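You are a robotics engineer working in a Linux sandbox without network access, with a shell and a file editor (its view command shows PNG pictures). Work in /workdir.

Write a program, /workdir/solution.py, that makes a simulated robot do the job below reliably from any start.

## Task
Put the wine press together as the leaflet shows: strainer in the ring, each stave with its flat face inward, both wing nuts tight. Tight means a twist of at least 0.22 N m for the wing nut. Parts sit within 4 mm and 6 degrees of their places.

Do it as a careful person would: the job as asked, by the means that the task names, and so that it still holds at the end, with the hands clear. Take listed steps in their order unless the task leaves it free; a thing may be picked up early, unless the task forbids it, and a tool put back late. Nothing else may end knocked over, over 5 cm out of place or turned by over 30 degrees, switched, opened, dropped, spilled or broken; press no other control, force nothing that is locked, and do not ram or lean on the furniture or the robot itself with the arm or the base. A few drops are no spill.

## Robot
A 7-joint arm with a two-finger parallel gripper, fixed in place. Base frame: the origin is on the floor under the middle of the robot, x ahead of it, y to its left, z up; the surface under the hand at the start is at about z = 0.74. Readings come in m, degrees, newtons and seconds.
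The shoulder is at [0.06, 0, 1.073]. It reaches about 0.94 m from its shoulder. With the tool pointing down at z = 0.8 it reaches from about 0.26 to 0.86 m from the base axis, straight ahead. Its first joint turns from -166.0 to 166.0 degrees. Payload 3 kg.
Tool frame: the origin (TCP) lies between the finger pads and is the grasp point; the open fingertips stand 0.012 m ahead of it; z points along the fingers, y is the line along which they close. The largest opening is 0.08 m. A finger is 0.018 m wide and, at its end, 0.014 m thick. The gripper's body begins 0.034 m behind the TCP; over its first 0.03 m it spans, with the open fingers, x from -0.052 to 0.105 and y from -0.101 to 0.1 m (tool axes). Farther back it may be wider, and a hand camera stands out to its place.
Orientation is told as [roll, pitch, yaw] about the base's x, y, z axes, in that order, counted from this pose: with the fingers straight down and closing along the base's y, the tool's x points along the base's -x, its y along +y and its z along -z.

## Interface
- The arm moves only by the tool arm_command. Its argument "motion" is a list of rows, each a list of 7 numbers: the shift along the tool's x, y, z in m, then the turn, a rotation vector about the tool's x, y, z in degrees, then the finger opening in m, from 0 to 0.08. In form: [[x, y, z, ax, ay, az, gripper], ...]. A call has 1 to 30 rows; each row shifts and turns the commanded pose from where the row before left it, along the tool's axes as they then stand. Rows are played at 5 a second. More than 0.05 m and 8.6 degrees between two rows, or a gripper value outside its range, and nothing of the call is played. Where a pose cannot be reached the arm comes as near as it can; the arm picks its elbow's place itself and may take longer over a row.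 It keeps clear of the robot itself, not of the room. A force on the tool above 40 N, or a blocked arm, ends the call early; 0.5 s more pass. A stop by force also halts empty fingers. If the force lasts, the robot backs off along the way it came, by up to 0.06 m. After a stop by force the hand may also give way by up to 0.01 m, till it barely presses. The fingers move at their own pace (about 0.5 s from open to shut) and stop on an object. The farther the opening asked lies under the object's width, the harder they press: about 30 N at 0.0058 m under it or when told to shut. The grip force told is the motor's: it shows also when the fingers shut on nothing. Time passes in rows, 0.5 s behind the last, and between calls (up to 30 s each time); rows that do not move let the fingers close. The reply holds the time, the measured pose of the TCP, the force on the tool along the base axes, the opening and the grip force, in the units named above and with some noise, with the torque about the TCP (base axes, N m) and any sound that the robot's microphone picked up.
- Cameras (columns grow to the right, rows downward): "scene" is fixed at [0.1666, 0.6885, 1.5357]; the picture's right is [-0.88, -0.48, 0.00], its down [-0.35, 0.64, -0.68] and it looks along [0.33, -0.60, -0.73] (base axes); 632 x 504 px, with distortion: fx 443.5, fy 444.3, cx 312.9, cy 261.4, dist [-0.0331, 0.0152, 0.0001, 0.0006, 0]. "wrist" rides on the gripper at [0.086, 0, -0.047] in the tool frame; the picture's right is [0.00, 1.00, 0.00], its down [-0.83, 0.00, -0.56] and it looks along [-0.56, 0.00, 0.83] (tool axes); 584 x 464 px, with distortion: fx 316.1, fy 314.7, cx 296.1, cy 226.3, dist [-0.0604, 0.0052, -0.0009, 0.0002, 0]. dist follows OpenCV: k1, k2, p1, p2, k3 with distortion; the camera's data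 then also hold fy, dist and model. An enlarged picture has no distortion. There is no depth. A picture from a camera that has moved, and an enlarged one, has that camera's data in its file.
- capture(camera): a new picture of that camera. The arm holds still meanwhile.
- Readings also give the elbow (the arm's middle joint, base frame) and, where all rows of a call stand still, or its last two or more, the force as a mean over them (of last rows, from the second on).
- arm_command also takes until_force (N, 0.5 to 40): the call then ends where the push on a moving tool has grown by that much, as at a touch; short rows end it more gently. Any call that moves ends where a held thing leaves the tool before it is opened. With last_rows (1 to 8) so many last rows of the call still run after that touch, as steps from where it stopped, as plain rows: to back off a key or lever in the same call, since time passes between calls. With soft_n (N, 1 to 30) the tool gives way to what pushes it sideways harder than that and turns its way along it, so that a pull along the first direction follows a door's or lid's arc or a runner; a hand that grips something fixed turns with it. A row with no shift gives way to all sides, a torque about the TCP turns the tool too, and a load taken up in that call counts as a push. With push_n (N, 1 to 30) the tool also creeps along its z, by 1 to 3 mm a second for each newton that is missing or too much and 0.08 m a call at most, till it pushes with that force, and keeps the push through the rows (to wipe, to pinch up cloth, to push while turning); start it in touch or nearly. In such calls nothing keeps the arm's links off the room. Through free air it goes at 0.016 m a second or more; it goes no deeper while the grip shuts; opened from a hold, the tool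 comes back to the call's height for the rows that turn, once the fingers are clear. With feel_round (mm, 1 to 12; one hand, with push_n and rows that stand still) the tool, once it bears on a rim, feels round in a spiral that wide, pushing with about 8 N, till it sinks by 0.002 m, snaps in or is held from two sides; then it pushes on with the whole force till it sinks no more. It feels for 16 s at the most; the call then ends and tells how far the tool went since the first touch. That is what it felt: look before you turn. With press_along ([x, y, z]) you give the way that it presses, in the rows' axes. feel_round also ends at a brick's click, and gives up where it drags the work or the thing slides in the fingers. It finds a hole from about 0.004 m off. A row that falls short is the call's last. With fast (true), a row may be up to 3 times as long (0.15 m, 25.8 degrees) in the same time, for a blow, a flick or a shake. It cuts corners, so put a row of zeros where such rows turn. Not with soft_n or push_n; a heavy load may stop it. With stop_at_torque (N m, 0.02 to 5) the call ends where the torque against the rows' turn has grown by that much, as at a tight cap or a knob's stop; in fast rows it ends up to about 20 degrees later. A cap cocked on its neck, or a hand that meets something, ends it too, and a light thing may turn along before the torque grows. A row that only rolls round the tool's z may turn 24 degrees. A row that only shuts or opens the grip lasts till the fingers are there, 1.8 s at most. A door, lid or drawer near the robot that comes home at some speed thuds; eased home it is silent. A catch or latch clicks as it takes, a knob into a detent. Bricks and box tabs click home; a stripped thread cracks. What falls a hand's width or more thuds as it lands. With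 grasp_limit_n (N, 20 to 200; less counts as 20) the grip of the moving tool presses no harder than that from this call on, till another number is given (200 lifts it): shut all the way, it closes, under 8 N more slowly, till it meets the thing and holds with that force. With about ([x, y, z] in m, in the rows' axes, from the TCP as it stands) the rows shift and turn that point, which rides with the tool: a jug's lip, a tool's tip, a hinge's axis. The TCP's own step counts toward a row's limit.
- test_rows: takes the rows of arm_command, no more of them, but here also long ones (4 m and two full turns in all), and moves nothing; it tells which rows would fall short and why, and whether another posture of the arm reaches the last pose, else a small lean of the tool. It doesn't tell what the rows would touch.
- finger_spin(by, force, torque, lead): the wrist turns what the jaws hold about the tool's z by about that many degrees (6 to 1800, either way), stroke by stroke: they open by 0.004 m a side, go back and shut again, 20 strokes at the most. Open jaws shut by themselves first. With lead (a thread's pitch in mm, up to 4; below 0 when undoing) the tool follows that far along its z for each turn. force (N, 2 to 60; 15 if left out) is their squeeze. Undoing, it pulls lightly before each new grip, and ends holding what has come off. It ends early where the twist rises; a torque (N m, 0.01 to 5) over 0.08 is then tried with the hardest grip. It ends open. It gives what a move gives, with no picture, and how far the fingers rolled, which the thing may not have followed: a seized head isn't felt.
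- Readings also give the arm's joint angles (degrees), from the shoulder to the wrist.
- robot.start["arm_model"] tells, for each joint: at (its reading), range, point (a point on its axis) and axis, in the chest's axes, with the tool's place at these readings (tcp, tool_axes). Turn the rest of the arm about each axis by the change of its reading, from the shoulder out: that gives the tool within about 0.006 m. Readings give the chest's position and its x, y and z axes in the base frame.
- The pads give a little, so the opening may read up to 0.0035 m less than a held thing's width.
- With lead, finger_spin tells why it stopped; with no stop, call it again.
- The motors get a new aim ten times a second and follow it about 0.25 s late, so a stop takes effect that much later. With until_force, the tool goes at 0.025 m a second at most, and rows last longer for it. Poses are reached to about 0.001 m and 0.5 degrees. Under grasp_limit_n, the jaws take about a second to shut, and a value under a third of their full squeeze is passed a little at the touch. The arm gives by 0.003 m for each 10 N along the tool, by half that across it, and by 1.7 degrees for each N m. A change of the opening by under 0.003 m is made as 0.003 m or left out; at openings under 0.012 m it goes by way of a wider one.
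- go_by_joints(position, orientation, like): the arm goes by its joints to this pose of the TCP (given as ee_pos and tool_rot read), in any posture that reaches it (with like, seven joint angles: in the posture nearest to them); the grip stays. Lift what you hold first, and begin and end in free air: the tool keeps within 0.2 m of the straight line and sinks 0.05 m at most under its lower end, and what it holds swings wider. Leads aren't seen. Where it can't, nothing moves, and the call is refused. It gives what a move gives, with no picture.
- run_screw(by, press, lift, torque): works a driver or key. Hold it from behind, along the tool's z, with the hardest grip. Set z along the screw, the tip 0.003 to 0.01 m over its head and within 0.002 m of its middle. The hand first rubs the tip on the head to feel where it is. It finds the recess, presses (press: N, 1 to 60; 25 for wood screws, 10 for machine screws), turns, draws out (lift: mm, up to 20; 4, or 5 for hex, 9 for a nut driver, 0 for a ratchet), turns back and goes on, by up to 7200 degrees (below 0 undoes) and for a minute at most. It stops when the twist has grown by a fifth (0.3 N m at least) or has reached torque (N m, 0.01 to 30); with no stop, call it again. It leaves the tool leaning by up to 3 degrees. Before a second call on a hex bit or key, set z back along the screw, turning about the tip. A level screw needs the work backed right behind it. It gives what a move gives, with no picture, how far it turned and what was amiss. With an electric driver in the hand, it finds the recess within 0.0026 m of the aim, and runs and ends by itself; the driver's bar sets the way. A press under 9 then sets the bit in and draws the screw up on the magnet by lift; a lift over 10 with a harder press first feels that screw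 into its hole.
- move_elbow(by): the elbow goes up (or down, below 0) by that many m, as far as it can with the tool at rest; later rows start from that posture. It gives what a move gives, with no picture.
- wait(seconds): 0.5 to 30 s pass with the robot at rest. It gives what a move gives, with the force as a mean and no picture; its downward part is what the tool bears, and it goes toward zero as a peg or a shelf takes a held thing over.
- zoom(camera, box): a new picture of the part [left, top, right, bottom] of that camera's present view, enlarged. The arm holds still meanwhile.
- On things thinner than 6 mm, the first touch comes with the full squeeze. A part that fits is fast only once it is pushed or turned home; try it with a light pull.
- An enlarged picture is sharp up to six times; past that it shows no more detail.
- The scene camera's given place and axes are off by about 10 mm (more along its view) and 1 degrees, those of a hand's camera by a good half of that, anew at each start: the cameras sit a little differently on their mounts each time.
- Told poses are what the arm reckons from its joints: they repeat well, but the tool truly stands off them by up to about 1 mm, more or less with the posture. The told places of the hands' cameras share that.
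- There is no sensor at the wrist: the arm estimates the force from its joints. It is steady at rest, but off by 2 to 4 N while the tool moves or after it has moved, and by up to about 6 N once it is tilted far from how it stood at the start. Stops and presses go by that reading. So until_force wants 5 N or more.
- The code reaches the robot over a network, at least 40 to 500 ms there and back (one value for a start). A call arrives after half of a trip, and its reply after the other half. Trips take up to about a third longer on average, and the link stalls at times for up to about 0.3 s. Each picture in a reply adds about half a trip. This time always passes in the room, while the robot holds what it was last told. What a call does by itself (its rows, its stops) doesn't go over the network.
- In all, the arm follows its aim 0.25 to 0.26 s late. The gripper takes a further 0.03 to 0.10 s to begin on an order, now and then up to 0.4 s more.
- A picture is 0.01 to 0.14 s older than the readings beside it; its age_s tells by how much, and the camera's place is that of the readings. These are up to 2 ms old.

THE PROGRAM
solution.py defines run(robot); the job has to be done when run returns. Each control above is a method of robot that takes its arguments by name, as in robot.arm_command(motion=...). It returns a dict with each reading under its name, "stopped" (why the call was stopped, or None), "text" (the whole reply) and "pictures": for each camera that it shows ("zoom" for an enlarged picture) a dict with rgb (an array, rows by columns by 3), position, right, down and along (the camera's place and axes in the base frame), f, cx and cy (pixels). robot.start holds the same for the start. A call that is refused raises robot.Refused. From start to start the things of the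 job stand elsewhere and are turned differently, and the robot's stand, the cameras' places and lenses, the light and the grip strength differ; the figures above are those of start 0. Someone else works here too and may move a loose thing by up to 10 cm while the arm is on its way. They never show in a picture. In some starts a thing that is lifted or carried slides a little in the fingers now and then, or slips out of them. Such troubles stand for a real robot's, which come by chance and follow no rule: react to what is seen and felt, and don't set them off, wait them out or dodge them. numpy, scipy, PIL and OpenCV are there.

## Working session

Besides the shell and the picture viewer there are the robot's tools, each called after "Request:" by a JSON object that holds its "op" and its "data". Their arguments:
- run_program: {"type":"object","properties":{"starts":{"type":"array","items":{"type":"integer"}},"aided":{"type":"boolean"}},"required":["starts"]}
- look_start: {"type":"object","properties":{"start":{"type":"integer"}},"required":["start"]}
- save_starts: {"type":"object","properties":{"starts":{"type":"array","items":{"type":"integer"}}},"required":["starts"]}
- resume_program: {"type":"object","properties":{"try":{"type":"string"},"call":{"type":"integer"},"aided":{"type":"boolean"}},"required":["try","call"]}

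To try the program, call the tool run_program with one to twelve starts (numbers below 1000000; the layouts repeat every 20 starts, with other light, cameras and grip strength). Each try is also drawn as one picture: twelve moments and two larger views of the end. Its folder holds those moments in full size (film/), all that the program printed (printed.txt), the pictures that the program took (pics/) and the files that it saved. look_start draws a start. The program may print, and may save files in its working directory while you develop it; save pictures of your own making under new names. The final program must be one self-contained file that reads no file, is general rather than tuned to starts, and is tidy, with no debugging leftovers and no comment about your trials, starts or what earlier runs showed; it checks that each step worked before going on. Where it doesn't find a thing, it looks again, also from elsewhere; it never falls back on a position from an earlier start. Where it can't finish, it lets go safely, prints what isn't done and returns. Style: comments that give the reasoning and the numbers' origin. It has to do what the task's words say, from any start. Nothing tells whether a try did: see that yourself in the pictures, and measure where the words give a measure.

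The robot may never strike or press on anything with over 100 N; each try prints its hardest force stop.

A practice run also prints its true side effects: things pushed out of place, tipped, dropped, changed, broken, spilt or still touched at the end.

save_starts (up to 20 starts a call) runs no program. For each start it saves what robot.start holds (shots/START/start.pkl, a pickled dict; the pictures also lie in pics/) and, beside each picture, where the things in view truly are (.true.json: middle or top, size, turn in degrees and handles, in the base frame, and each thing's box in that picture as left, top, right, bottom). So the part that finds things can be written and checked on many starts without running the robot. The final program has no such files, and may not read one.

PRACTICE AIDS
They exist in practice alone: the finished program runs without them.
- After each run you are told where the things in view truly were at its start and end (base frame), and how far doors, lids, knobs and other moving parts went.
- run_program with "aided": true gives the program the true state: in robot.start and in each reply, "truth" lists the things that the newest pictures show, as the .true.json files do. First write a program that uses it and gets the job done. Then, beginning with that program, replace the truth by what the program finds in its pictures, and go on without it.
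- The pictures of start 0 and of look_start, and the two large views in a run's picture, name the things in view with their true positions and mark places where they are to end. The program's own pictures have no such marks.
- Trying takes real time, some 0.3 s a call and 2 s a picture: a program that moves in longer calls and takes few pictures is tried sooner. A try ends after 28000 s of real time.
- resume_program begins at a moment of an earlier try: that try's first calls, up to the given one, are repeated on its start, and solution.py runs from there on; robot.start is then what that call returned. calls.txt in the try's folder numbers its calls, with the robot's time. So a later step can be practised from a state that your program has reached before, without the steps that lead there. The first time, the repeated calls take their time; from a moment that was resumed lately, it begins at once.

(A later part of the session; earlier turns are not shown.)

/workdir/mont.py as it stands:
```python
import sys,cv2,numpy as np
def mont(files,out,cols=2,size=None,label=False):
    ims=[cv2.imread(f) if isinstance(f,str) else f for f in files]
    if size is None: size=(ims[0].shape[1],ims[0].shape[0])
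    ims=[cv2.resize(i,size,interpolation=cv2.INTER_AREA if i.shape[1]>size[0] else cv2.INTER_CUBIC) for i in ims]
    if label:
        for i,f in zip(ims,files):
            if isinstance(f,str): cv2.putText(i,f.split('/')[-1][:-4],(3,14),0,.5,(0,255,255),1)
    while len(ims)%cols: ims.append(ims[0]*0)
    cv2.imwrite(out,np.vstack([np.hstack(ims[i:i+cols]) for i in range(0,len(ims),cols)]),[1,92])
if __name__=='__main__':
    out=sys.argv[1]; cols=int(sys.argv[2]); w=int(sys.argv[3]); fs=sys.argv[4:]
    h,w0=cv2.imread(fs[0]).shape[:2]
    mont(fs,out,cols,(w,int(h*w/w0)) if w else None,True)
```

View /workdir/start0/pics/000_scene.png

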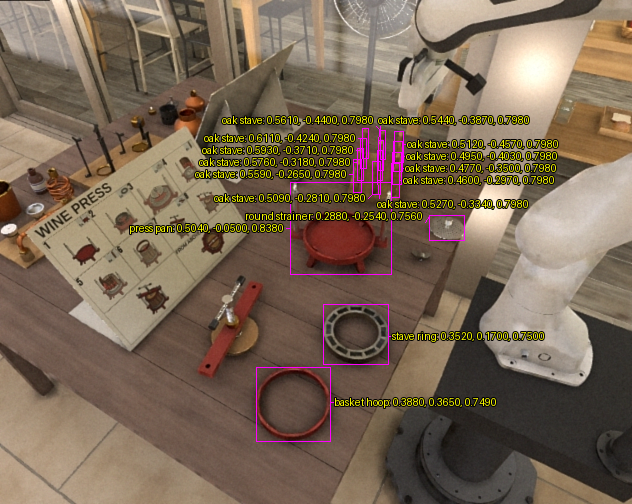

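Request:
{"op": "run_program", "data": {"starts": [6,11]}}

```text
start 6: the program ran to its end; ended at 1005 s after 717 calls; force stops 0; side effects: none; picture: runs/023_start6/film.png
truly, at the start (base frame, m): press pan middle [0.451, 0.355, 0.838], turned -136.0 degrees; stave ring middle [0.235, 0.505, 0.75], turned 112.0 degrees; round strainer middle [0.848, 0.114, 0.756], turned -29.0 degrees; oak stave middle [0.642, 0.332, 0.798], turned -154.0 degrees; oak stave middle [0.667, 0.281, 0.798], turned -154.0 degrees; oak stave middle [0.691, 0.231, 0.798], turned -154.0 degrees; oak stave middle [0.716, 0.18, 0.798], turned -154.0 degrees; oak stave middle [0.689, 0.354, 0.798], turned -154.0 degrees; oak stave middle [0.714, 0.304, 0.798], turned -154.0 degrees; oak stave middle [0.738, 0.253, 0.798], turned -154.0 degrees; oak stave middle [0.762, 0.203, 0.798], turned -154.0 degrees; oak stave middle [0.736, 0.377, 0.798], turned -154.0 degrees; oak stave middle [0.76, 0.327, 0.798], turned -154.0 degrees; oak stave middle [0.785, 0.276, 0.798], turned -154.0 degrees; oak stave middle [0.809, 0.226, 0.798], turned -154.0 degrees; basket hoop middle [0.06, 0.615, 0.749], turned -24.0 degrees
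truly, at the end (base frame, m): press pan middle [0.451, 0.355, 0.838], turned -136.0 degrees; stave ring middle [0.46, 0.345, 0.795], turned 46.0 degrees; round strainer middle [0.46, 0.346, 0.801], turned 16.0 degrees; oak stave middle [0.42, 0.303, 0.842], turned -134.0 degrees; oak stave middle [0.446, 0.289, 0.842], turned -105.0 degrees; oak stave middle [0.404, 0.329, 0.842], turned -165.0 degrees; oak stave middle [0.403, 0.36, 0.842], turned 166.0 degrees; oak stave middle [0.444, 0.402, 0.842], turned 106.0 degrees; oak stave middle [0.419, 0.386, 0.842], turned 135.0 degrees; oak stave middle [0.475, 0.402, 0.842], turned 76.0 degrees; oak stave middle [0.501, 0.387, 0.842], turned 46.0 degrees; oak stave middle [0.517, 0.331, 0.842], turned -14.0 degrees; oak stave middle [0.517, 0.361, 0.842], turned 16.0 degrees; oak stave middle [0.502, 0.304, 0.842], turned -44.0 degrees; oak stave middle [0.476, 0.289, 0.842], turned -74.0 degrees; basket hoop middle [0.46, 0.345, 0.887], turned -68.0 degrees
wing nut 1: no pose of the hand is both in reach and clear
wing nut 1: no pose of the hand is both in reach and clear
wing nut 1: no pose of the hand is both in reach and clear
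wing nut 1: no pose of the hand is both in reach and clear
FAILED wing nut 1
wing nut 2: no pose of the hand is both in reach and clear
wing nut 2: no pose of the hand is both in reach and clear
wing nut 2: no pose of the hand is both in reach and clear
wing nut 2: no pose of the hand is both in reach and clear
FAILED wing nut 2
real 1285

start 11: the simulator could not run this start; take another
```

```bash
cd /workdir; ls runs | tail -4; ls runs/023_start11 | head; tail -5 runs/023_start11/log.txt; grep -v "  fit\|  feel\|review" runs/023_start6/log.txt | cut -c1-200 | awk 'NR<60'; echo ...; tail -75 runs/023_start6/log.txt | cut -c1-220
```

```text
022_start12
022_start4
023_start11
023_start6
000_ring.jpg
001_ring.jpg
002_ring.jpg
003_ring.jpg
004_ring.jpg
005_ring.jpg
006_ring.jpg
007_ring.jpg
008_pan.jpg
009_rack.jpg
 692.8 !! take no pose of the hand is both in reach and clear
 696.0   STOP 11 {} | p [0.1648 0.0442 1.6108] pol [-57.  29.  19.] F [0.6, -1.2, 0.3] T [0.15, -0.1, -0.09] w 0.0 
 696.0 recover  2s 
 696.0 !! choose no pose of the hand is both in reach and clear
 696.0 !! take no pose of the hand is both in reach and clear
   0.0 ===== finding the parts
   0.0   choose 0.8s cost 0 open 0.080 [[0.58, 0.02, -0.01, 34.0]]
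   4.4   choose 0.3s cost 0 open 0.080 [[0.58, 0.02, -0.01, 34.0]]
   8.9   choose 0.3s cost 0 open 0.080 [[0.58, 0.02, -0.01, 34.0]]
  13.3 survey  33s 
  13.3   choose 11.2s cost 0 open 0.080 [[0.56, -56.18, 28.25, 18.93]]
  38.3 find ring 15s 
  38.3   choose 0.5s cost 0 open 0.080 [[0.53, -92.4, -5.0, 0.21]]
  43.8   choose 0.3s cost 8 open 0.080 [[0.56, -0.0, 0.0, 30.0]]
  50.4   choose 0.3s cost 0 open 0.080 [[0.4, 27.02, 4.54, -8.91]]
  55.6   choose 0.3s cost 0 open 0.080 [[0.55, 104.32, 0.0, 0.0]]
  61.6   choose 0.3s cost 0 open 0.080 [[0.63, 180.0, 0.0, 0.0]]
  66.5 calibrate  38s 
  66.5   choose 0.4s cost 0 open 0.080 [[0.48, 179.98, -0.01, -34.0]]
  71.6 find pan 4s 
  71.6   choose 0.4s cost 0 open 0.080 [[0.68, 179.98, -0.01, -34.0]]
  75.7 find rack 4s 
  75.7   choose 0.3s cost 0 open 0.080 [[0.72, 94.83, -9.96, -0.84]]
  82.3 count_staves  9s 
  82.3 ===== ring
  82.3   choose 1.6s cost 2 open 0.035 [[0.59, 87.17, 0.0, -0.0], [0.52, -5.85, -0.0, -0.0]]
 101.3   grip 0.0 31.1 | p [0.2582 0.5584 0.7623] pol [87. -0.  0.] F [0.3, 0.0, 0.0] T [0.03, -0.02, -0.05] w 0.0211 
 102.9 take ring 18s 
 102.9   choose 0.8s cost 2 open 0.027 [[0.57, 51.83, 0.04, 0.22]]
 108.3 bring  11s 
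 120.0 set_in  26s 
 122.5   grip 0.028 0.1 | p [0.5177 0.3447 0.8117] pol [52.  0.  0.] F [0.5, 0.5, 0.1] T [-0.22, 0.09, -0.01] w 0.0281 
 124.0 let_go  4s 
 126.2 inspect ring 3s (array([0.0003, 0.0001, 0.0009]), np.float64(0.16979767993219452))
 126.2 ===== strainer
 126.2   choose 1.0s cost 0 open 0.035 [[0.8, 21.89, 4.47, -11.13], [0.53, 153.24, 5.52, 10.6]]
 145.3   grip 0.0 31.4 | p [0.8474 0.1129 0.7668] pol [ 22.   4. -11.] F [1.3, 0.9, -0.1] T [-0.19, 0.11, 0.04] w 0.0175 
 146.7 take strainer 18s 
 146.7   choose 0.6s cost 0 open 0.024 [[0.53, 33.24, 6.58, -10.35]]
 152.6 bring  13s 
 164.9 set_in  33s 
 167.5   grip 0.025 0.0 | p [0.4598 0.3447 0.8104] pol [ 33.   6. -10.] F [0.7, -0.1, 0.4] T [-0.11, 0.05, 0.09] w 0.0253 
 169.0 let_go  3s 
 171.2 inspect strainer 3s (array([-0.0003,  0.0001, -0.0007]), np.float64(0.42531393774193793))
 171.2 ===== stave 1
 171.2   choose 1.0s cost 0 open 0.018 [[0.78, 99.19, 0.0, 0.0], [0.51, 159.07, 0.13, -0.11]]
 189.2   grip 0.0 30.9 | p [0.8114 0.2258 0.849 ] pol [99. -0.  0.] F [1.4, 0.1, 1.1] T [0.0, 0.27, 0.06] w 0.0094 
 190.7 take stave 18s 
 190.7   choose 0.4s cost 0 open 0.015 [[0.51, 159.24, 0.03, -0.2]]
 196.2 bring  10s 
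 208.2 set_in  27s 
 211.5   grip 0.016 0.0 | p [0.4737 0.2902 0.8929] pol [160.  -0.  -1.] F [1.5, 1.2, -0.2] T [-0.15, 0.2, -0.02] w 0.0163 
 212.8 let_go  5s 
 215.0 inspect stave 2s (array([ 0.0001,  0.0004, -0.0005]), np.float64(0.6612178057451843))
 215.0 ===== stave 2
 215.0   choose 1.0s cost 0 open 0.018 [[0.78, 95.11, 0.0, 0.0], [0.53, 189.32, 0.13, -0.11]]
 231.9   grip 0.0 31.1 | p [0.7877 0.2758 0.8504] pol [94.  1. -0.] F [-0.3, 1.0, -0.4] T [-0.1, -0.1, -0.02] w 0.0094 
 233.4 take stave 17s 
 233.4   choose 0.4s cost 0 open 0.015 [[0.54, 189.32, 0.16, -0.01]]
 239.7 bring  11s 
 253.8 set_in  28s 
 256.4   grip 0.016 0.0 | p [0.5012 0.3054 0.8968] pol [190.   0.  -0.] F [0.5, 0.7, 1.1] T [-0.13, -0.03, 0.09] w 0.0162 
 257.9 let_go  4s 
 260.1 inspect stave 3s (array([0.0003, 0.0014, 0.    ]), np.float64(0.6449485375491174))
...
 881.1 !! choose no pose of the hand is both in reach and clear
 881.1 !! take no pose of the hand is both in reach and clear
 881.1 !! stand_up no pose of the hand is both in reach and clear
 898.5 recover  11s 
 898.5   choose 0.2s cost 0 open 0.027 [[0.56, 56.13, -28.23, 18.95]]
 900.9   fit 257_wingnut pic 185  0.99 [-0.3 -0.4  0.1][ 0.4  0.1 -1. ] [[0.5419 0.2129 0.7498] yaw 134.4 lean 90.4]
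 900.9   fit 258_wingnut pic 185  0.51 [-2.9  0.4 -0.3][-2.  -5.9  7.6] [[0.5432 0.2136 0.7539] yaw 134.5 lean 116.3]
 900.9   fit 259_wingnut pic 185  0.18 [ 0.6 -4.9  0. ][  0.    0.  -14.1] [[0.5575 0.2099 0.7401] yaw -14.1 lean 0.0]
 900.9   fit 260_wingnut pic 185  0.15 [-4.   5.1  0. ][ 0.   0.  -9.8] [[0.5385 0.2357 0.7401] yaw -92.3 lean 0.0]
 900.9   fit 261_wingnut pic 185  0.22 [ 0.3 -0.3  0.2][ 1.   7.3 -5.4] [[0.5411 0.24   0.7544] yaw -37.7 lean 119.1]
 900.9   fit 262_wingnut pic 185  0.14 [12.3  0.4 -0. ][0.  5.4 5.4] [[0.5836 0.2101 0.7541] yaw -44.4 lean 117.6]
 900.9   fit 263_wingnut pic 185  0.25 [ 5.7 -3.1 -0. ][-0.2 -3.7  0.2] [[0.5794 0.206  0.7497] yaw -59.3 lean 89.9]
 900.9   fit 264_wingnut pic 185  0.22 [-2.8 -1.4  0.1][ 0.2  5.9 -1.8] [[0.5345 0.2422 0.7498] yaw -22.8 lean 90.3]
 900.9 find wing nut 3s 
 900.9 !! choose no pose of the hand is both in reach and clear
 900.9 !! take no pose of the hand is both in reach and clear
 900.9 !! stand_up no pose of the hand is both in reach and clear
 919.4 recover  12s 
 919.4 ===== wing nut 2
 919.4   choose 0.2s cost 0 open 0.027 [[0.56, 56.12, -28.23, 18.95]]
 921.8   fit 265_wingnut pic 186  0.99 [0.3 0.  0. ][ 0.3 -0.  -1.1] [[0.5422 0.2129 0.7497] yaw 134.3 lean 90.3]
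 921.8   fit 266_wingnut pic 186  0.51 [-0.9 -1.8 -0.3][-1.5  1.9  3.3] [[0.5436 0.2136 0.7539] yaw 134.5 lean 116.4]
 921.8   fit 267_wingnut pic 186  0.17 [ 4.9 -6.5  0. ][ 0.   0.  -7.1] [[0.5629 0.2079 0.7401] yaw -7.1 lean 0.0]
 921.8   fit 268_wingnut pic 186  0.22 [-5.5  3.6  0. ][0. 0. 3.] [[0.5382 0.2339 0.7401] yaw -88.4 lean 0.0]
 921.8   fit 269_wingnut pic 186  0.25 [-4.7  7.8  0. ][ 0.1  4.  -0.1] [[0.5663 0.2186 0.7542] yaw -43.1 lean 118.1]
 921.8   fit 270_wingnut pic 186  0.2 [ 1.  -0.3 -0. ][-0.2  5.2 -7. ] [[0.5415 0.2411 0.7542] yaw -38.8 lean 118.0]
 921.8   fit 271_wingnut pic 186  0.2 [ 3.3 -5.   0.1][ 0.4 -9.9  2.2] [[0.5782 0.2038 0.7498] yaw -65.5 lean 90.6]
 921.8   fit 272_wingnut pic 186  0.22 [-3.  -1.6  0. ][0.3 8.7 1.4] [[0.534  0.2417 0.7497] yaw -20.1 lean 90.2]
 921.8 find wing nut 3s 
 921.8 !! choose no pose of the hand is both in reach and clear
 921.8 !! take no pose of the hand is both in reach and clear
 921.8 !! stand_up no pose of the hand is both in reach and clear
 940.3 recover  13s 
 940.3   choose 0.2s cost 0 open 0.027 [[0.56, 56.13, -28.23, 18.95]]
 942.7   fit 273_wingnut pic 187  0.97 [0.2 0.1 0. ][ 0.1 -0.  -0.3] [[0.5424 0.213  0.7497] yaw 134.3 lean 90.1]
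 942.7   fit 274_wingnut pic 187  0.53 [-1.5 -1.5 -0.3][-1.9 -0.6 -1.7] [[0.5434 0.214  0.7538] yaw 134.6 lean 116.1]
 942.7   fit 275_wingnut pic 187  0.22 [ 2.8 -0.8 -0. ][ 0.   0.  11.4] [[0.5611 0.2136 0.7401] yaw 11.4 lean 0.0]
 942.7   fit 276_wingnut pic 187  0.13 [-6.4  3.5  0. ][0.  0.  2.8] [[0.5375 0.2338 0.7401] yaw -79.6 lean 0.0]
 942.7   fit 277_wingnut pic 187  0.27 [-5.3  7.2  0.1][ 0.6  3.9 -2.1] [[0.5661 0.218  0.7543] yaw -42.3 lean 118.6]
 942.7   fit 278_wingnut pic 187  0.24 [ 7.2 -4.9  0.1][ 0.5 -1.5  0.5] [[0.548  0.2365 0.7543] yaw -48.2 lean 118.5]
 942.7   fit 279_wingnut pic 187  0.2 [ 4.7  0.9 -0. ][-0.1 12.4  1. ] [[0.5778 0.208  0.7497] yaw -52.2 lean 89.8]
 942.7   fit 280_wingnut pic 187  0.2 [-1.6 -0.7  0. ][ 0.1  4.6 -0.1] [[0.5356 0.2425 0.7497] yaw -24.1 lean 90.1]
 942.7 find wing nut 3s 
 942.7 !! choose no pose of the hand is both in reach and clear
 942.7 !! take no pose of the hand is both in reach and clear
 942.7 !! stand_up no pose of the hand is both in reach and clear
 961.9 recover  12s 
 961.9   choose 0.2s cost 0 open 0.027 [[0.56, 56.13, -28.23, 18.95]]
 964.3   fit 281_wingnut pic 188  0.96 [0.1 0.  0.1][ 0.4 -0.  -1.2] [[0.5425 0.2131 0.7497] yaw 134.3 lean 90.4]
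 964.3   fit 282_wingnut pic 188  0.51 [-1.7 -1.4 -0.4][-2.3 -1.1 -2.6] [[0.5433 0.2142 0.7538] yaw 134.5 lean 115.7]
 964.3   fit 283_wingnut pic 188  0.17 [-7.1  4.9  0. ][  0.    0.  -14.9] [[0.5486 0.2195 0.7401] yaw -14.9 lean 0.0]
 964.3   fit 284_wingnut pic 188  0.22 [-4.  3. -0.][ 0.   0.  -4.2] [[0.5387 0.2348 0.7401] yaw -86.7 lean 0.0]
 964.3   fit 285_wingnut pic 188  0.22 [-5.3  7.2  0.1][ 0.4  3.9 -1.1] [[0.5662 0.2181 0.7543] yaw -42.7 lean 118.4]
 964.3   fit 286_wingnut pic 188  0.22 [ 0.6 -1.3  0.4][ 2.   7.3 -7. ] [[0.5416 0.2402 0.7546] yaw -36.9 lean 120.2]
 964.3   fit 287_wingnut pic 188  0.24 [ 5.4 -3.   0. ][ 0.2 -0.5  1.5] [[0.5787 0.2041 0.7497] yaw -65.1 lean 90.2]
 964.3   fit 288_wingnut pic 188  0.16 [-3.9 -0.6  0.1][ 0.1  8.  -2.1] [[0.5336 0.2428 0.7497] yaw -20.8 lean 90.3]
 964.3 find wing nut 4s 
 964.3 !! choose no pose of the hand is both in reach and clear
 964.3 !! take no pose of the hand is both in reach and clear
 964.3 !! stand_up no pose of the hand is both in reach and clear
 983.1 recover  12s 
 983.1   choose 0.2s cost 0 open 0.027 [[0.56, 56.13, -28.23, 18.95]]
 985.5   fit 289_wingnut pic 189  0.97 [-0.3 -0.1  0.1][ 0.7 -0.  -1.8] [[0.5422 0.213  0.7498] yaw 134.3 lean 90.7]
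 985.5   fit 290_wingnut pic 189  0.54 [-0.  -0.5 -0.6][-2.9  2.   3.4] [[0.5435 0.2135 0.7536] yaw 134.5 lean 115.1]
 985.5   fit 291_wingnut pic 189  0.25 [-8.2  7.   0. ][ 0.  0. -3.] [[0.5475 0.2215 0.7401] yaw -13.9 lean 0.0]
 985.5   fit 292_wingnut pic 189  0.2 [-3.8  3.5  0. ][ 0.   0.  -7.8] [[0.539  0.2353 0.7401] yaw -90.3 lean 0.0]
 985.5   fit 293_wingnut pic 189  0.12 [10.9 -0.1 -0.1][-0.   4.3  4.7] [[0.5841 0.2109 0.7541] yaw -45.0 lean 117.7]
 985.5   fit 294_wingnut pic 189  0.19 [ 3.3 -0.1  0. ][ 0.  -2.4  1. ] [[0.5416 0.2411 0.7542] yaw -40.3 lean 118.0]
 985.5   fit 295_wingnut pic 189  0.22 [ 6.5  0.7 -0.1][-0.2  4.4  0.9] [[0.5805 0.2096 0.7496] yaw -51.2 lean 89.7]
 985.5   fit 296_wingnut pic 189  0.18 [-2.6 -0.2 -0.1][-0.4  4.6 -3.3] [[0.5349 0.2432 0.7496] yaw -24.1 lean 89.7]
 985.5 find wing nut 3s 
 985.5 !! choose no pose of the hand is both in reach and clear
 985.5 !! take no pose of the hand is both in reach and clear
 985.5 !! stand_up no pose of the hand is both in reach and clear
1004.9 recover  12s 
```

View /workdir/runs/023_start6/film.png

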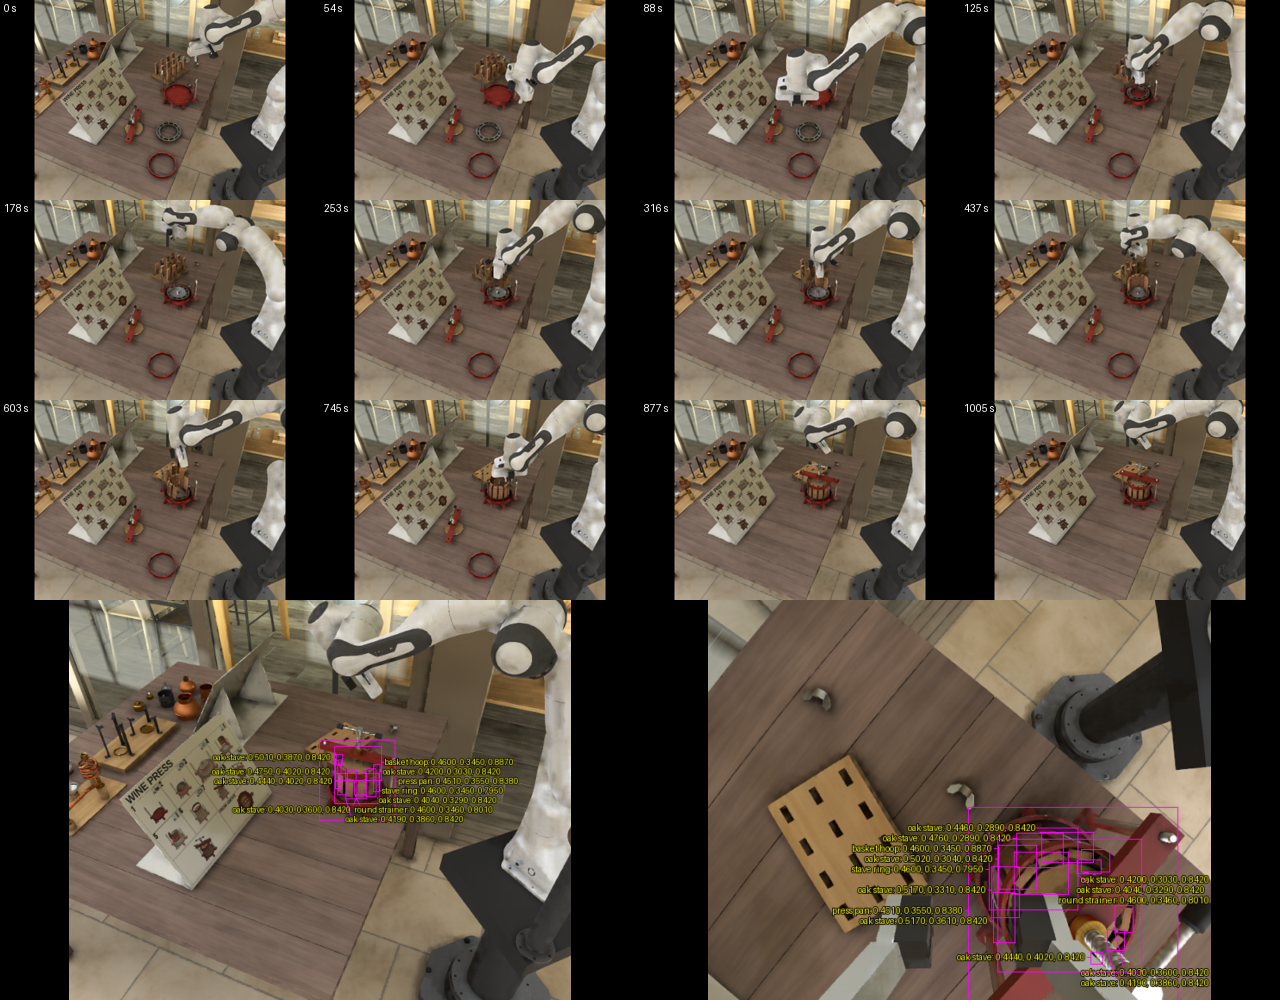

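```bash
cd /workdir; ls runs/023_start11 | grep -v jpg; grep -n "=====\|!!\|STOP\|UNTW\|SOUND" runs/023_start11/log.txt | cut -c1-200 | head -70; wc -l runs/023_start11/log.txt; ps aux | head -20
```

```text
log.txt
pics
printed.txt
solution.py
1:   0.0 ===== finding the parts
54:  82.2 ===== ring
83: 121.8 ===== strainer
98: 152.6   UNTWIST [-0.2 -0.1  0.5][-0.1 -0.2  0. ] [83.4, 11.1, 4.3, 112.3, -42.5, 52.5, -84.5] | p [0.1594 0.6225 1.0492] pol [117. -30. -15.] F [-0.4, -1.3, -4.9] T [0.16, -0.34, -0.07] w 0.0175 
117: 229.8   STOP 18 {} | p [ 0.6373 -0.0763  1.1396] pol [ 8. -4. 31.] F [-1.0, -0.8, 0.5] T [-0.02, -0.21, -0.2] w 0.0175 stopped in row 17: the force on the tool passed it
118: 229.8 !! find the arm did not get to its aim (stopped in row 17: the force on the tool passed its limit at 92 N (the readings are from after the stop); the commanded pose is now the measured one)
119: 229.8 !! review the arm did not get to its aim (stopped in row 17: the force on the tool passed its limit at 92 N (the readings are from after the stop); the commanded pose is now the measured on
120: 229.8 !! bring the arm did not get to its aim (stopped in row 17: the force on the tool passed its limit at 92 N (the readings are from after the stop); the commanded pose is now the measured one
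121: 229.8 !! set_in the arm did not get to its aim (stopped in row 17: the force on the tool passed its limit at 92 N (the readings are from after the stop); the commanded pose is now the measured on
147: 315.6   STOP 29 {} | p [ 0.6373 -0.082   1.147 ] pol [11. -6. 29.] F [-9.2, 2.6, -0.8] T [-0.48, -1.16, -0.59] w 0.0175 stopped in row 28: the force on the tool passed it
148: 315.6 !! find the arm did not get to its aim (stopped in row 28: the force on the tool passed its limit at 69 N (the readings are from after the stop); the commanded pose is now the measured one)
149: 315.6 !! review the arm did not get to its aim (stopped in row 28: the force on the tool passed its limit at 69 N (the readings are from after the stop); the commanded pose is now the measured on
150: 315.6 !! bring the arm did not get to its aim (stopped in row 28: the force on the tool passed its limit at 69 N (the readings are from after the stop); the commanded pose is now the measured one
151: 315.6 !! set_in the arm did not get to its aim (stopped in row 28: the force on the tool passed its limit at 69 N (the readings are from after the stop); the commanded pose is now the measured on
152: 316.6   STOP 2 {} | p [ 0.6373 -0.082   1.1472] pol [11. -6. 29.] F [-10.4, 4.6, 4.8] T [-0.64, -1.53, -0.51] w 0.0175 stopped in row 2: the force on the tool passed its
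172: 342.9 ===== stave 1
198: 383.1 ===== stave 2
225: 426.4 ===== stave 3
251: 471.0 ===== stave 4
286: 520.1 ===== stave 5
315: 562.8 ===== stave 6
340: 607.8 ===== stave 7
348: 623.4   STOP 3 {} | p [0.5728 0.3487 0.8732] pol [117.   1.   0.] F [0.2, -0.8, -2.5] T [0.01, -0.16, -0.23] w 0.0 stopped in row 3: the held thing left the tool; th
349: 623.4 !! take the arm did not get to its aim (stopped in row 3: the held thing left the tool; the commanded pose is now the measured one)
362: 635.8 !! choose no pose of the hand is both in reach and clear
363: 635.8 !! take no pose of the hand is both in reach and clear
365: 638.9 !! choose no pose of the hand is both in reach and clear
366: 638.9 !! take no pose of the hand is both in reach and clear
368: 641.2 !! choose no pose of the hand is both in reach and clear
369: 641.2 !! take no pose of the hand is both in reach and clear
371: 643.7 ===== stave 8
372: 643.7 !! choose no pose of the hand is both in reach and clear
373: 643.7 !! take no pose of the hand is both in reach and clear
375: 646.0 !! choose no pose of the hand is both in reach and clear
376: 646.0 !! take no pose of the hand is both in reach and clear
378: 648.5 !! choose no pose of the hand is both in reach and clear
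379: 648.5 !! take no pose of the hand is both in reach and clear
381: 651.0 !! choose no pose of the hand is both in reach and clear
382: 651.0 !! take no pose of the hand is both in reach and clear
384: 653.3 ===== stave 9
385: 653.3 !! choose no pose of the hand is both in reach and clear
386: 653.3 !! take no pose of the hand is both in reach and clear
388: 655.8 !! choose no pose of the hand is both in reach and clear
389: 655.8 !! take no pose of the hand is both in reach and clear
391: 658.1 !! choose no pose of the hand is both in reach and clear
392: 658.1 !! take no pose of the hand is both in reach and clear
394: 660.7 !! choose no pose of the hand is both in reach and clear
395: 660.7 !! take no pose of the hand is both in reach and clear
397: 663.1 ===== stave 10
398: 663.1 !! choose no pose of the hand is both in reach and clear
399: 663.1 !! take no pose of the hand is both in reach and clear
401: 665.8 !! choose no pose of the hand is both in reach and clear
402: 665.8 !! take no pose of the hand is both in reach and clear
404: 668.4 !! choose no pose of the hand is both in reach and clear
405: 668.4 !! take no pose of the hand is both in reach and clear
407: 671.3 !! choose no pose of the hand is both in reach and clear
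408: 671.3 !! take no pose of the hand is both in reach and clear
410: 674.0 ===== stave 11
411: 674.0 !! choose no pose of the hand is both in reach and clear
412: 674.0 !! take no pose of the hand is both in reach and clear
414: 676.8 !! choose no pose of the hand is both in reach and clear
415: 676.8 !! take no pose of the hand is both in reach and clear
417: 679.6 !! choose no pose of the hand is both in reach and clear
418: 679.6 !! take no pose of the hand is both in reach and clear
420: 682.6 !! choose no pose of the hand is both in reach and clear
421: 682.6 !! take no pose of the hand is both in reach and clear
423: 685.8 ===== stave 12
424: 685.8 !! choose no pose of the hand is both in reach and clear
425: 685.8 !! take no pose of the hand is both in reach and clear
427: 689.0 !! choose no pose of the hand is both in reach and clear
435 runs/023_start11/log.txt
USER       PID %CPU %MEM    VSZ   RSS TTY      STAT START   TIME COMMAND
root         1  0.2  0.3  65936 13800 ?        S<Ll Dec29   1:48 /process_api --firecracker-init --addr 0.0.0.0:2024 --max-ws-buffer-size 32768 --block-local-connections --log-vsock-port 5002 --control-vsock-port 5001 --listen-vsock-port 2024 --tcp-readiness-only --auth-required
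root         2  0.0  0.0      0     0 ?        S    Dec29   0:00 [kthreadd]
root         3  0.0  0.0      0     0 ?        S    Dec29   0:00 [pool_workqueue_release]
root         4  0.0  0.0      0     0 ?        I<   Dec29   0:00 [kworker/R-rcu_gp]
root         5  0.0  0.0      0     0 ?        I<   Dec29   0:00 [kworker/R-sync_wq]
root         6  0.0  0.0      0     0 ?        I<   Dec29   0:00 [kworker/R-kvfree_rcu_reclaim]
root         7  0.0  0.0      0     0 ?        I<   Dec29   0:00 [kworker/R-slub_flushwq]
root         8  0.0  0.0      0     0 ?        I<   Dec29   0:00 [kworker/R-netns]
root        10  0.0  0.0      0     0 ?        I<   Dec29   0:00 [kworker/0:0H-kblockd]
root        13  0.0  0.0      0     0 ?        I<   Dec29   0:00 [kworker/R-mm_percpu_wq]
root        14  0.0  0.0      0     0 ?        S    Dec29   0:00 [ksoftirqd/0]
root        15  0.0  0.0      0     0 ?        I    Dec29   0:04 [rcu_preempt]
root        16  0.0  0.0      0     0 ?        S    Dec29   0:00 [rcu_exp_par_gp_kthread_worker/0]
root        17  0.0  0.0      0     0 ?        S    Dec29   0:00 [rcu_exp_gp_kthread_worker]
root        18  0.0  0.0      0     0 ?        S    Dec29   0:00 [migration/0]
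root        19  0.0  0.0      0     0 ?        I<   Dec29   0:00 [kworker/R-vmap_drain]
root        20  0.0  0.0      0     0 ?        I<   Dec29   0:00 [kworker/R-vmap_drain_helpers]
root        21  0.0  0.0      0     0 ?        S    Dec29   0:00 [cpuhp/0]
root        22  0.0  0.0      0     0 ?        S    Dec29   0:00 [cpuhp/1]
```

```bash
cd /workdir; grep -n "=====\|!!\|STOP\|UNTW\|SOUND\|inspect\|press" runs/023_start6/log.txt | cut -c1-170 | head -60; cat dev/layouts.py
```

```text
1:   0.0 ===== finding the parts
54:  82.3 ===== ring
80: 126.2 inspect ring 3s (array([0.0003, 0.0001, 0.0009]), np.float64(0.16979767993219452))
81: 126.2 ===== strainer
106: 171.2 inspect strainer 3s (array([-0.0003,  0.0001, -0.0007]), np.float64(0.42531393774193793))
107: 171.2 ===== stave 1
133: 215.0 inspect stave 2s (array([ 0.0001,  0.0004, -0.0005]), np.float64(0.6612178057451843))
134: 215.0 ===== stave 2
159: 260.1 inspect stave 3s (array([0.0003, 0.0014, 0.    ]), np.float64(0.6449485375491174))
160: 260.1 ===== stave 3
198: 332.1 inspect stave 2s (array([0.0001, 0.0003, 0.0002]), np.float64(0.4834389283101438))
199: 332.1 ===== stave 4
225: 380.3 inspect stave 2s (array([ 0.0003, -0.0005, -0.0002]), np.float64(0.4177529454470307))
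226: 380.3 ===== stave 5
253: 425.8 inspect stave 2s (array([-0.0003,  0.    ,  0.0011]), np.float64(1.1088438658209732))
254: 425.8 ===== stave 6
279: 474.1 inspect stave 2s (array([-0.0002, -0.0007, -0.0008]), np.float64(0.4598373046300052))
280: 474.1 ===== stave 7
305: 518.3 inspect stave 2s (array([ 0.    , -0.0001,  0.    ]), np.float64(0.42695665926040344))
306: 518.3 ===== stave 8
336: 579.5 inspect stave 2s (array([0.0006, 0.0002, 0.0003]), np.float64(0.8785243986144229))
337: 579.5 ===== stave 9
364: 623.8 inspect stave 2s (array([-0.0002, -0.0003,  0.0004]), np.float64(0.32779324586529396))
365: 623.8 ===== stave 10
392: 668.3 inspect stave 2s (array([ 0.0001, -0.0004, -0.0001]), np.float64(1.11254895166627))
393: 668.3 ===== stave 11
419: 709.5 inspect stave 3s (array([-0.    ,  0.0006, -0.0001]), np.float64(0.7357883080485924))
420: 709.5 ===== stave 12
447: 752.4 inspect stave 2s (array([0.0011, 0.0004, 0.0003]), np.float64(0.5480964480748239))
448: 752.4 ===== hoop
472: 794.0 inspect hoop 2s (array([-0.0002,  0.0006, -0.0013]), np.float64(0.1367365546542634))
473: 794.0 ===== crossbar
497: 835.9 inspect crossbar 3s (array([ 0.0011, -0.0006,  0.0007]), np.float64(0.13267300961686265))
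498: 835.9 ===== wing nut 1
509: 840.9 !! choose no pose of the hand is both in reach and clear
510: 840.9 !! take no pose of the hand is both in reach and clear
511: 840.9 !! stand_up no pose of the hand is both in reach and clear
523: 860.8 !! choose no pose of the hand is both in reach and clear
524: 860.8 !! take no pose of the hand is both in reach and clear
525: 860.8 !! stand_up no pose of the hand is both in reach and clear
537: 881.1 !! choose no pose of the hand is both in reach and clear
538: 881.1 !! take no pose of the hand is both in reach and clear
539: 881.1 !! stand_up no pose of the hand is both in reach and clear
551: 900.9 !! choose no pose of the hand is both in reach and clear
552: 900.9 !! take no pose of the hand is both in reach and clear
553: 900.9 !! stand_up no pose of the hand is both in reach and clear
555: 919.4 ===== wing nut 2
566: 921.8 !! choose no pose of the hand is both in reach and clear
567: 921.8 !! take no pose of the hand is both in reach and clear
568: 921.8 !! stand_up no pose of the hand is both in reach and clear
580: 942.7 !! choose no pose of the hand is both in reach and clear
581: 942.7 !! take no pose of the hand is both in reach and clear
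582: 942.7 !! stand_up no pose of the hand is both in reach and clear
594: 964.3 !! choose no pose of the hand is both in reach and clear
595: 964.3 !! take no pose of the hand is both in reach and clear
596: 964.3 !! stand_up no pose of the hand is both in reach and clear
608: 985.5 !! choose no pose of the hand is both in reach and clear
609: 985.5 !! take no pose of the hand is both in reach and clear
610: 985.5 !! stand_up no pose of the hand is both in reach and clear
from lib import *
def truth(i):
    T={}
    for c in('scene','wrist'):
        for t in json.load(open(f'/workdir/shots/{i}/pics/000_{c}.true.json'))['things']:
            L=T.setdefault(t['name'],[])
            if not any(norm(np.array(t['centre'])-o['centre'])<.005 for o in L): L.append(t)
    return T
def panpose(i):
    t=truth(i)['press pan'][0]; return level([*t['centre'][:2],.74],t['yaw'])@shift(y=.0125)
if __name__=='__main__':
  for i in range(20):
    pan=panpose(i);o=[]
    for s in(1,-1):
        p=apply(pan,[s*.104,0,0])-[.06,0,0];o.append((norm(p[:2]).round(3),round(wrap(yaw_of(pan)+90*(1-s)-bearing(p)))))
    T=truth(i);R=lambda n:[round(float(max(norm(np.array(t['centre'][:2])-[.06,0]) for t in T[n])),2)] if n in T else None
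    print(i,at(pan)[:2].round(3),sorted(o,reverse=True),'stave',R('oak stave'),'str',R('round strainer'),'hoop',R('basket hoop'),'bar',R('press crossbar'),'ring',R('stave ring'))
```

```bash
cd /workdir; sed -n '83,172p' runs/023_start11/log.txt | cut -c1-210; sed -n '340,364p' runs/023_start11/log.txt | cut -c1-210
```

```text
 121.8 ===== strainer
 121.8   choose 1.9s cost 0 open 0.035 [[0.66, 9.66, 0.0, -0.0], [0.46, 16.82, -0.1, 0.02]]
 126.9 review  1s True
 126.9   fit 048_strainer pic 24  0.91 [-8.1 -6.3 -0.3][0. 0. 0.] [[0.4709 0.4992 0.7399] yaw 0.0 lean 0.0]
 126.9   choose 0.6s cost 0 open 0.035 [[0.65, 39.46, 0.0, -0.0], [0.46, 16.82, -0.1, 0.02]]
 130.0 review  1s True
 130.0   fit 049_strainer pic 26  0.92 [ 0.1  0.3 -0. ][0. 0. 0.] [[0.471  0.4994 0.7399] yaw 0.0 lean 0.0]
 134.8   fit 050_strainer pic 27  0.88 [ 0.   0.3 -0.5][0. 0. 0.] [[0.471  0.4997 0.7394] yaw 0.0 lean 0.0]
 139.3   grip 0.0 28.1 | p [0.4707 0.4999 0.7666] pol [40.  0. -0.] F [-0.8, -1.8, -1.2] T [-0.05, -0.22, 0.05] w 0.0176 
 140.7 take strainer 19s 
 140.7   choose 0.4s cost 0 open 0.024 [[0.46, 46.91, 0.04, -0.11]]
 144.9   fit 051_strainer pic 28 HELD 0.92 [-0.3 -0.6  0.4][0.4 0.  0. ] [[0.3251 0.3807 0.952 ] yaw 11.8 lean 0.3]
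 144.9   fit 052_pan pic 29  0.91 [-0.2 -0.1  0. ][ 0.  0. -0.] [[0.3253 0.3813 0.7398] yaw 132.1 lean 0.0]
 144.9   fit 053_crossbar pic 29  0.0 [0. 0. 0.][0. 0. 0.] [[0.2008 0.636  0.7402] yaw 122.8 lean 0.0]
 144.9   choose 0.4s cost 0 open 0.000 [[0.63, 116.6, -30.4, -15.22]]
 152.6   UNTWIST [-0.2 -0.1  0.5][-0.1 -0.2  0. ] [83.4, 11.1, 4.3, 112.3, -42.5, 52.5, -84.5] | p [0.1594 0.6225 1.0492] pol [117. -30. -15.] F [-0.4, -1.3, -4.9] T [0.16, -0.34, -0.07] w 0.0175 
 154.8   choose 0.4s cost 8 open 0.000 [[0.58, -0.06, 0.02, 19.0]]
 160.2   choose 0.7s cost 0 open 0.000 [[0.54, 27.68, -15.8, 30.11]]
 163.6   choose 0.3s cost 0 open 0.000 [[0.45, 27.17, -15.53, 30.25]]
 166.3   choose 0.4s cost 0 open 0.000 [[0.49, 27.43, -15.66, 30.18]]
 169.3   choose 0.3s cost 0 open 0.000 [[0.58, -0.06, 0.04, 34.0]]
 173.7   choose 0.5s cost 0 open 0.000 [[0.56, 27.74, -15.83, 30.09]]
 177.4   choose 0.3s cost 0 open 0.000 [[0.45, 27.21, -15.55, 30.24]]
 180.1   choose 0.3s cost 0 open 0.000 [[0.56, 56.14, -28.23, 18.94]]
 183.0   choose 0.3s cost 0 open 0.000 [[0.58, -0.06, 0.04, 34.0]]
 186.8   choose 0.5s cost 0 open 0.000 [[0.53, -0.04, 0.02, 34.0]]
 190.2   choose 0.3s cost 0 open 0.000 [[0.5, -0.04, 0.03, 34.0]]
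 193.7   choose 0.3s cost 0 open 0.000 [[0.63, 116.6, -30.4, -15.22]]
 200.6   choose 0.6s cost 0 open 0.000 [[0.58, -0.06, 0.04, 34.0]]
 205.8   choose 0.7s cost 0 open 0.000 [[0.58, -0.06, 0.04, 34.0]]
 214.9   choose 0.5s cost 0 open 0.000 [[0.52, -0.04, 0.02, 34.0]]
 218.9   choose 0.3s cost 0 open 0.000 [[0.44, -0.05, 0.03, 34.0]]
 221.7   choose 0.4s cost 0 open 0.000 [[0.59, 56.31, -28.29, 18.86]]
 225.7   choose 0.4s cost 0 open 0.000 [[0.58, -0.06, 0.04, 34.0]]
 229.8   STOP 18 {} | p [ 0.6373 -0.0763  1.1396] pol [ 8. -4. 31.] F [-1.0, -0.8, 0.5] T [-0.02, -0.21, -0.2] w 0.0175 stopped in row 17: the force on the tool passed it
 229.8 !! find the arm did not get to its aim (stopped in row 17: the force on the tool passed its limit at 92 N (the readings are from after the stop); the commanded pose is now the measured one)
 229.8 !! review the arm did not get to its aim (stopped in row 17: the force on the tool passed its limit at 92 N (the readings are from after the stop); the commanded pose is now the measured one)
 229.8 !! bring the arm did not get to its aim (stopped in row 17: the force on the tool passed its limit at 92 N (the readings are from after the stop); the commanded pose is now the measured one)
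 229.8 !! set_in the arm did not get to its aim (stopped in row 17: the force on the tool passed its limit at 92 N (the readings are from after the stop); the commanded pose is now the measured one)
 232.2 recover  3s 
 232.2   choose 0.4s cost 0 open 0.024 [[0.46, -42.96, 0.02, 0.17]]
 238.3   fit 054_strainer pic 48 HELD 0.95 [ 0.1 -0.3  0.2][ 0.2 -0.1  0. ] [[0.3265 0.3816 0.9518] yaw -78.3 lean 0.3]
 238.3   fit 055_pan pic 49  0.83 [-0.2  0.  -0.2][ 0.  0. -0.] [[0.3253 0.3814 0.7396] yaw 132.2 lean 0.0]
 238.3   fit 056_rack pic 49  0.71 [-1.1 -1.1 -0.2][0.  0.  0.2] [[0.6204 0.2622 0.7399] yaw 61.3 lean 0.0]
 238.3   fit 057_crossbar pic 49  0.26 [ 0.6 -0.3  0.1][ 0.   0.  -0.8] [[0.4103 0.4424 0.7401] yaw 78.7 lean 0.0]
 238.3   choose 0.4s cost 0 open 0.000 [[0.59, -56.35, 28.3, 18.84]]
 242.2   choose 0.3s cost 8 open 0.000 [[0.5, -0.07, 0.02, 19.0]]
 246.0   choose 0.8s cost 0 open 0.000 [[0.63, 116.58, -30.41, -15.21]]
 252.4   choose 0.3s cost 0 open 0.000 [[0.56, 116.16, -30.52, -14.99]]
 255.1   choose 0.4s cost 0 open 0.000 [[0.44, 115.15, -30.78, -14.45]]
 258.2   choose 0.4s cost 0 open 0.000 [[0.58, -0.06, 0.04, 34.0]]
 263.5   choose 0.8s cost 0 open 0.000 [[0.53, -0.04, 0.02, 34.0]]
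 267.0   choose 0.4s cost 0 open 0.000 [[0.63, 116.61, -30.4, -15.23]]
 272.8   choose 0.3s cost 0 open 0.000 [[0.44, 115.1, -30.79, -14.42]]
 276.7   fit 058_crossbar pic 58  0.06 [-10.6  -3.9  -0.1][ 0.   0.  -0.3] [[0.3888 0.3346 0.7402] yaw 93.6 lean 0.0]
 276.7   choose 0.4s cost 0 open 0.000 [[0.58, -0.06, 0.04, 34.0]]
 283.0   choose 0.7s cost 0 open 0.000 [[0.55, 56.04, -28.2, 18.99]]
 287.8   choose 0.3s cost 0 open 0.000 [[0.42, 54.84, -27.8, 19.58]]
 290.5   choose 0.3s cost 0 open 0.000 [[0.48, 55.44, -28.0, 19.29]]
 293.3   choose 0.4s cost 0 open 0.000 [[0.58, -0.06, 0.04, 34.0]]
 297.8   choose 0.7s cost 0 open 0.000 [[0.56, 27.74, -15.83, 30.09]]
 301.4   choose 0.3s cost 0 open 0.000 [[0.45, 27.21, -15.55, 30.24]]
 304.2   choose 0.4s cost 0 open 0.000 [[0.63, 116.59, -30.4, -15.22]]
 309.2   choose 0.4s cost 0 open 0.000 [[0.58, -0.06, 0.04, 34.0]]
 315.6   STOP 29 {} | p [ 0.6373 -0.082   1.147 ] pol [11. -6. 29.] F [-9.2, 2.6, -0.8] T [-0.48, -1.16, -0.59] w 0.0175 stopped in row 28: the force on the tool passed it
 315.6 !! find the arm did not get to its aim (stopped in row 28: the force on the tool passed its limit at 69 N (the readings are from after the stop); the commanded pose is now the measured one)
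 315.6 !! review the arm did not get to its aim (stopped in row 28: the force on the tool passed its limit at 69 N (the readings are from after the stop); the commanded pose is now the measured one)
 315.6 !! bring the arm did not get to its aim (stopped in row 28: the force on the tool passed its limit at 69 N (the readings are from after the stop); the commanded pose is now the measured one)
 315.6 !! set_in the arm did not get to its aim (stopped in row 28: the force on the tool passed its limit at 69 N (the readings are from after the stop); the commanded pose is now the measured one)
 316.6   STOP 2 {} | p [ 0.6373 -0.082   1.1472] pol [11. -6. 29.] F [-10.4, 4.6, 4.8] T [-0.64, -1.53, -0.51] w 0.0175 stopped in row 2: the force on the tool passed its
 317.7 recover  4s 
 317.7   choose 0.4s cost 0 open 0.024 [[0.47, 16.91, -0.1, 0.45]]
 323.9   fit 059_strainer pic 67 HELD 0.92 [ 1.   2.4 -0.9][ 4.6  0.  -0. ] [[0.3274 0.3836 0.9509] yaw -18.0 lean 4.6]
 323.9   fit 060_pan pic 68  0.82 [-0.1  0.   0. ][0. 0. 0.] [[0.3255 0.3814 0.7399] yaw 132.2 lean 0.0]
 323.9   fit 061_crossbar pic 68  0.87 [-2.8  0.3  0.2][0.  0.  1.6] [[0.2041 0.6332 0.7402] yaw 124.4 lean 0.0]
 323.9 review  1s True
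 323.9   fit 062_ring pic 69  0.96 [ 0.   0.3 -0. ][ 0. -0.  0.] [[0.3256 0.3814 0.7852] yaw -18.0 lean 0.1]
 323.9 bring  11s 
 329.2   feel False left [-0.1  0.2  0.1] | p [0.3259 0.3817 0.8396] pol [17. -2.  5.] F [-0.9, 0.6, 0.8] T [-0.15, -0.26, -0.13] w 0.0175 
 330.2   fit 063_strainer pic 70 HELD 0.72 [-0.1  0.2  0.2][ 0.  0. -0.] [[0.3256 0.3813 0.8126] yaw -18.1 lean 0.2]
 330.2   fit 064_ring pic 71  0.94 [-0.1  0.2  0.3][-0.  0. -0.] [[0.3255 0.3815 0.7855] yaw -18.0 lean 0.1]
 334.9   feel False left [-0.2  0.1 -1.6] | p [0.3259 0.3818 0.8124] pol [17. -1.  5.] F [0.1, -1.9, 3.1] T [0.16, -0.16, 0.03] w 0.0175 
 335.9   fit 065_strainer pic 72 HELD 0.9 [ 0.2  0.6 -0.5][-0.4 -0.1  0. ] [[0.3256 0.382  0.7846] yaw -18.1 lean 0.6]
 335.9 set_in  31s 
 339.2   grip 0.025 0.0 | p [0.3255 0.3817 0.8125] pol [17. -2.  5.] F [-0.6, -1.7, -0.4] T [0.15, -0.23, 0.0] w 0.0254 
 340.6 let_go  5s 
 342.9   fit 066_strainer pic 73  0.88 [ 0.   0.1 -0.9][ 0.1  0.  -0. ] [[0.3255 0.3816 0.7846] yaw -18.0 lean 0.1]
 342.9   fit 067_strainer pic 73  0.87 [-0.   0.1 -6.9][ 0.1  0.  -0. ] [[0.3255 0.3816 0.7846] yaw -18.0 lean 0.1]
 342.9 inspect strainer 2s (array([-0.    ,  0.    , -0.0009]), np.float64(0.11111054027792568))
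 342.9 ===== stave 1
 607.8 ===== stave 7
 607.8   choose 0.4s cost 0 open 0.018 [[0.62, 116.83, 0.0, 0.0], [0.45, 9.42, -0.1, 0.04]]
 612.3   fit 146_pan pic 134  0.85 [-0.1  0.1  0. ][0.  0.  0.4] [[0.3254 0.3815 0.7399] yaw 132.5 lean 0.0]
 612.3 review  1s True
 612.3   fit 147_stave pic 135  0.91 [-0.4 -0.3 -0.5][-0.1 -0.  -0.2] [[0.5726 0.3491 0.7456] yaw -119.1 lean 0.1]
 616.4   fit 148_stave pic 136  0.82 [-1.   0.2 -0.2][-0.5 -0.  -0. ] [[0.5716 0.3494 0.7454] yaw -119.1 lean 0.6]
 620.2   feel False left [ 0.1 -0.8  0.4] | p [0.5725 0.3498 0.8491] pol [116.   0.   0.] F [-0.8, -1.3, 2.2] T [0.06, -0.13, -0.17] w 0.0162 
 622.2   grip 0.0 27.7 | p [0.5728 0.3493 0.8492] pol [117.   1.   0.] F [-0.9, -0.9, 2.0] T [-0.03, -0.12, -0.16] w 0.0094 
 623.4   STOP 3 {} | p [0.5728 0.3487 0.8732] pol [117.   1.   0.] F [0.2, -0.8, -2.5] T [0.01, -0.16, -0.23] w 0.0 stopped in row 3: the held thing left the tool; th
 623.4 !! take the arm did not get to its aim (stopped in row 3: the held thing left the tool; the commanded pose is now the measured one)
 625.6 recover  3s 
 625.6   choose 0.3s cost 8 open 0.000 [[0.55, -0.06, 0.02, 19.0]]
 631.1   choose 0.7s cost 0 open 0.000 [[0.56, -56.15, 28.24, 18.94]]
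 635.8   fit 149_stave pic 138  0.52 [2.5 2.2 0. ][ 0.   4.9 -0. ] [[0.5868 0.2089 0.7522] yaw -118.9 lean 90.0]
 635.8   fit 150_stave pic 138  0.59 [-1.9 -5.6  0. ][0.  4.9 0. ] [[0.4934 0.257  0.7521] yaw 61.1 lean 90.0]
 635.8   fit 151_stave pic 138  0.74 [2.6 1.9 0. ][-0.1 -4.9  0.9] [[0.5852 0.206  0.7522] yaw 61.1 lean 90.0]
 635.8   fit 152_stave pic 138  0.51 [-2.2 -5.4 -0. ][ 0.  -4.9  0. ] [[0.4948 0.2596 0.7521] yaw -118.9 lean 90.0]
 635.8   fit 153_stave pic 138  0.0 [0. 0. 0.][ 0. -0.  0.] [[0.586  0.2157 0.7482] yaw 151.7 lean 90.0]
 635.8   fit 154_stave pic 138  0.0 [0. 0. 0.][ 0. -0.  0.] [[0.4936 0.2655 0.7482] yaw -28.3 lean 90.0]
 635.8   fit 155_stave pic 138  0.0 [0. 0. 0.][ 0. -0.  0.] [[0.586  0.2157 0.7452] yaw -144.9 lean 90.0]
 635.8   fit 156_stave pic 138  0.0 [0. 0. 0.][-0.  0.  0.] [[0.4936 0.2655 0.7452] yaw 35.1 lean 90.0]
 635.8 find stave 11s 
 635.8 !! choose no pose of the hand is both in reach and clear
 635.8 !! take no pose of the hand is both in reach and clear
 638.9 recover  2s 
```

```bash
cd /workdir; ls shots; python3 mont.py v/a.jpg 4 480 $(for i in 0 1 2 3 4 5 6 7 8 9 10 11; do echo shots/$i/pics/000_scene.png; done); python3 -c "
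import json
d=json.load(open('shots/11/pics/000_scene.true.json'));print(d.keys());print([ (t['name'],t.get('size')) for t in d['things']][:30])"; ls runs/023_start11/pics | sed -n '40,56p'
```

```text
0
1
10
11
12
13
14
15
16
17
18
19
2
3
4
5
6
7
8
9
dict_keys(['time_s', 'things'])
[('press pan', [0.236, 0.198, 0.196]), ('stave ring', [0.136, 0.136, 0.02]), ('round strainer', [0.093, 0.093, 0.032]), ('oak stave', [0.013, 0.024, 0.105]), ('oak stave', [0.013, 0.024, 0.105]), ('oak stave', [0.013, 0.024, 0.105]), ('oak stave', [0.013, 0.024, 0.105]), ('oak stave', [0.013, 0.024, 0.105]), ('oak stave', [0.013, 0.024, 0.105]), ('oak stave', [0.013, 0.024, 0.105]), ('oak stave', [0.013, 0.024, 0.105]), ('oak stave', [0.013, 0.024, 0.105]), ('oak stave', [0.013, 0.024, 0.105]), ('oak stave', [0.013, 0.024, 0.105]), ('oak stave', [0.013, 0.024, 0.105]), ('basket hoop', [0.137, 0.137, 0.018])]
089_zoom.png
095_zoom.json
095_zoom.png
096_zoom.json
096_zoom.png
100_zoom.json
100_zoom.png
107_zoom.json
107_zoom.png
112_wrist.json
112_wrist.png
113_zoom.json
113_zoom.png
117_wrist.json
117_wrist.png
118_zoom.json
118_zoom.png
```

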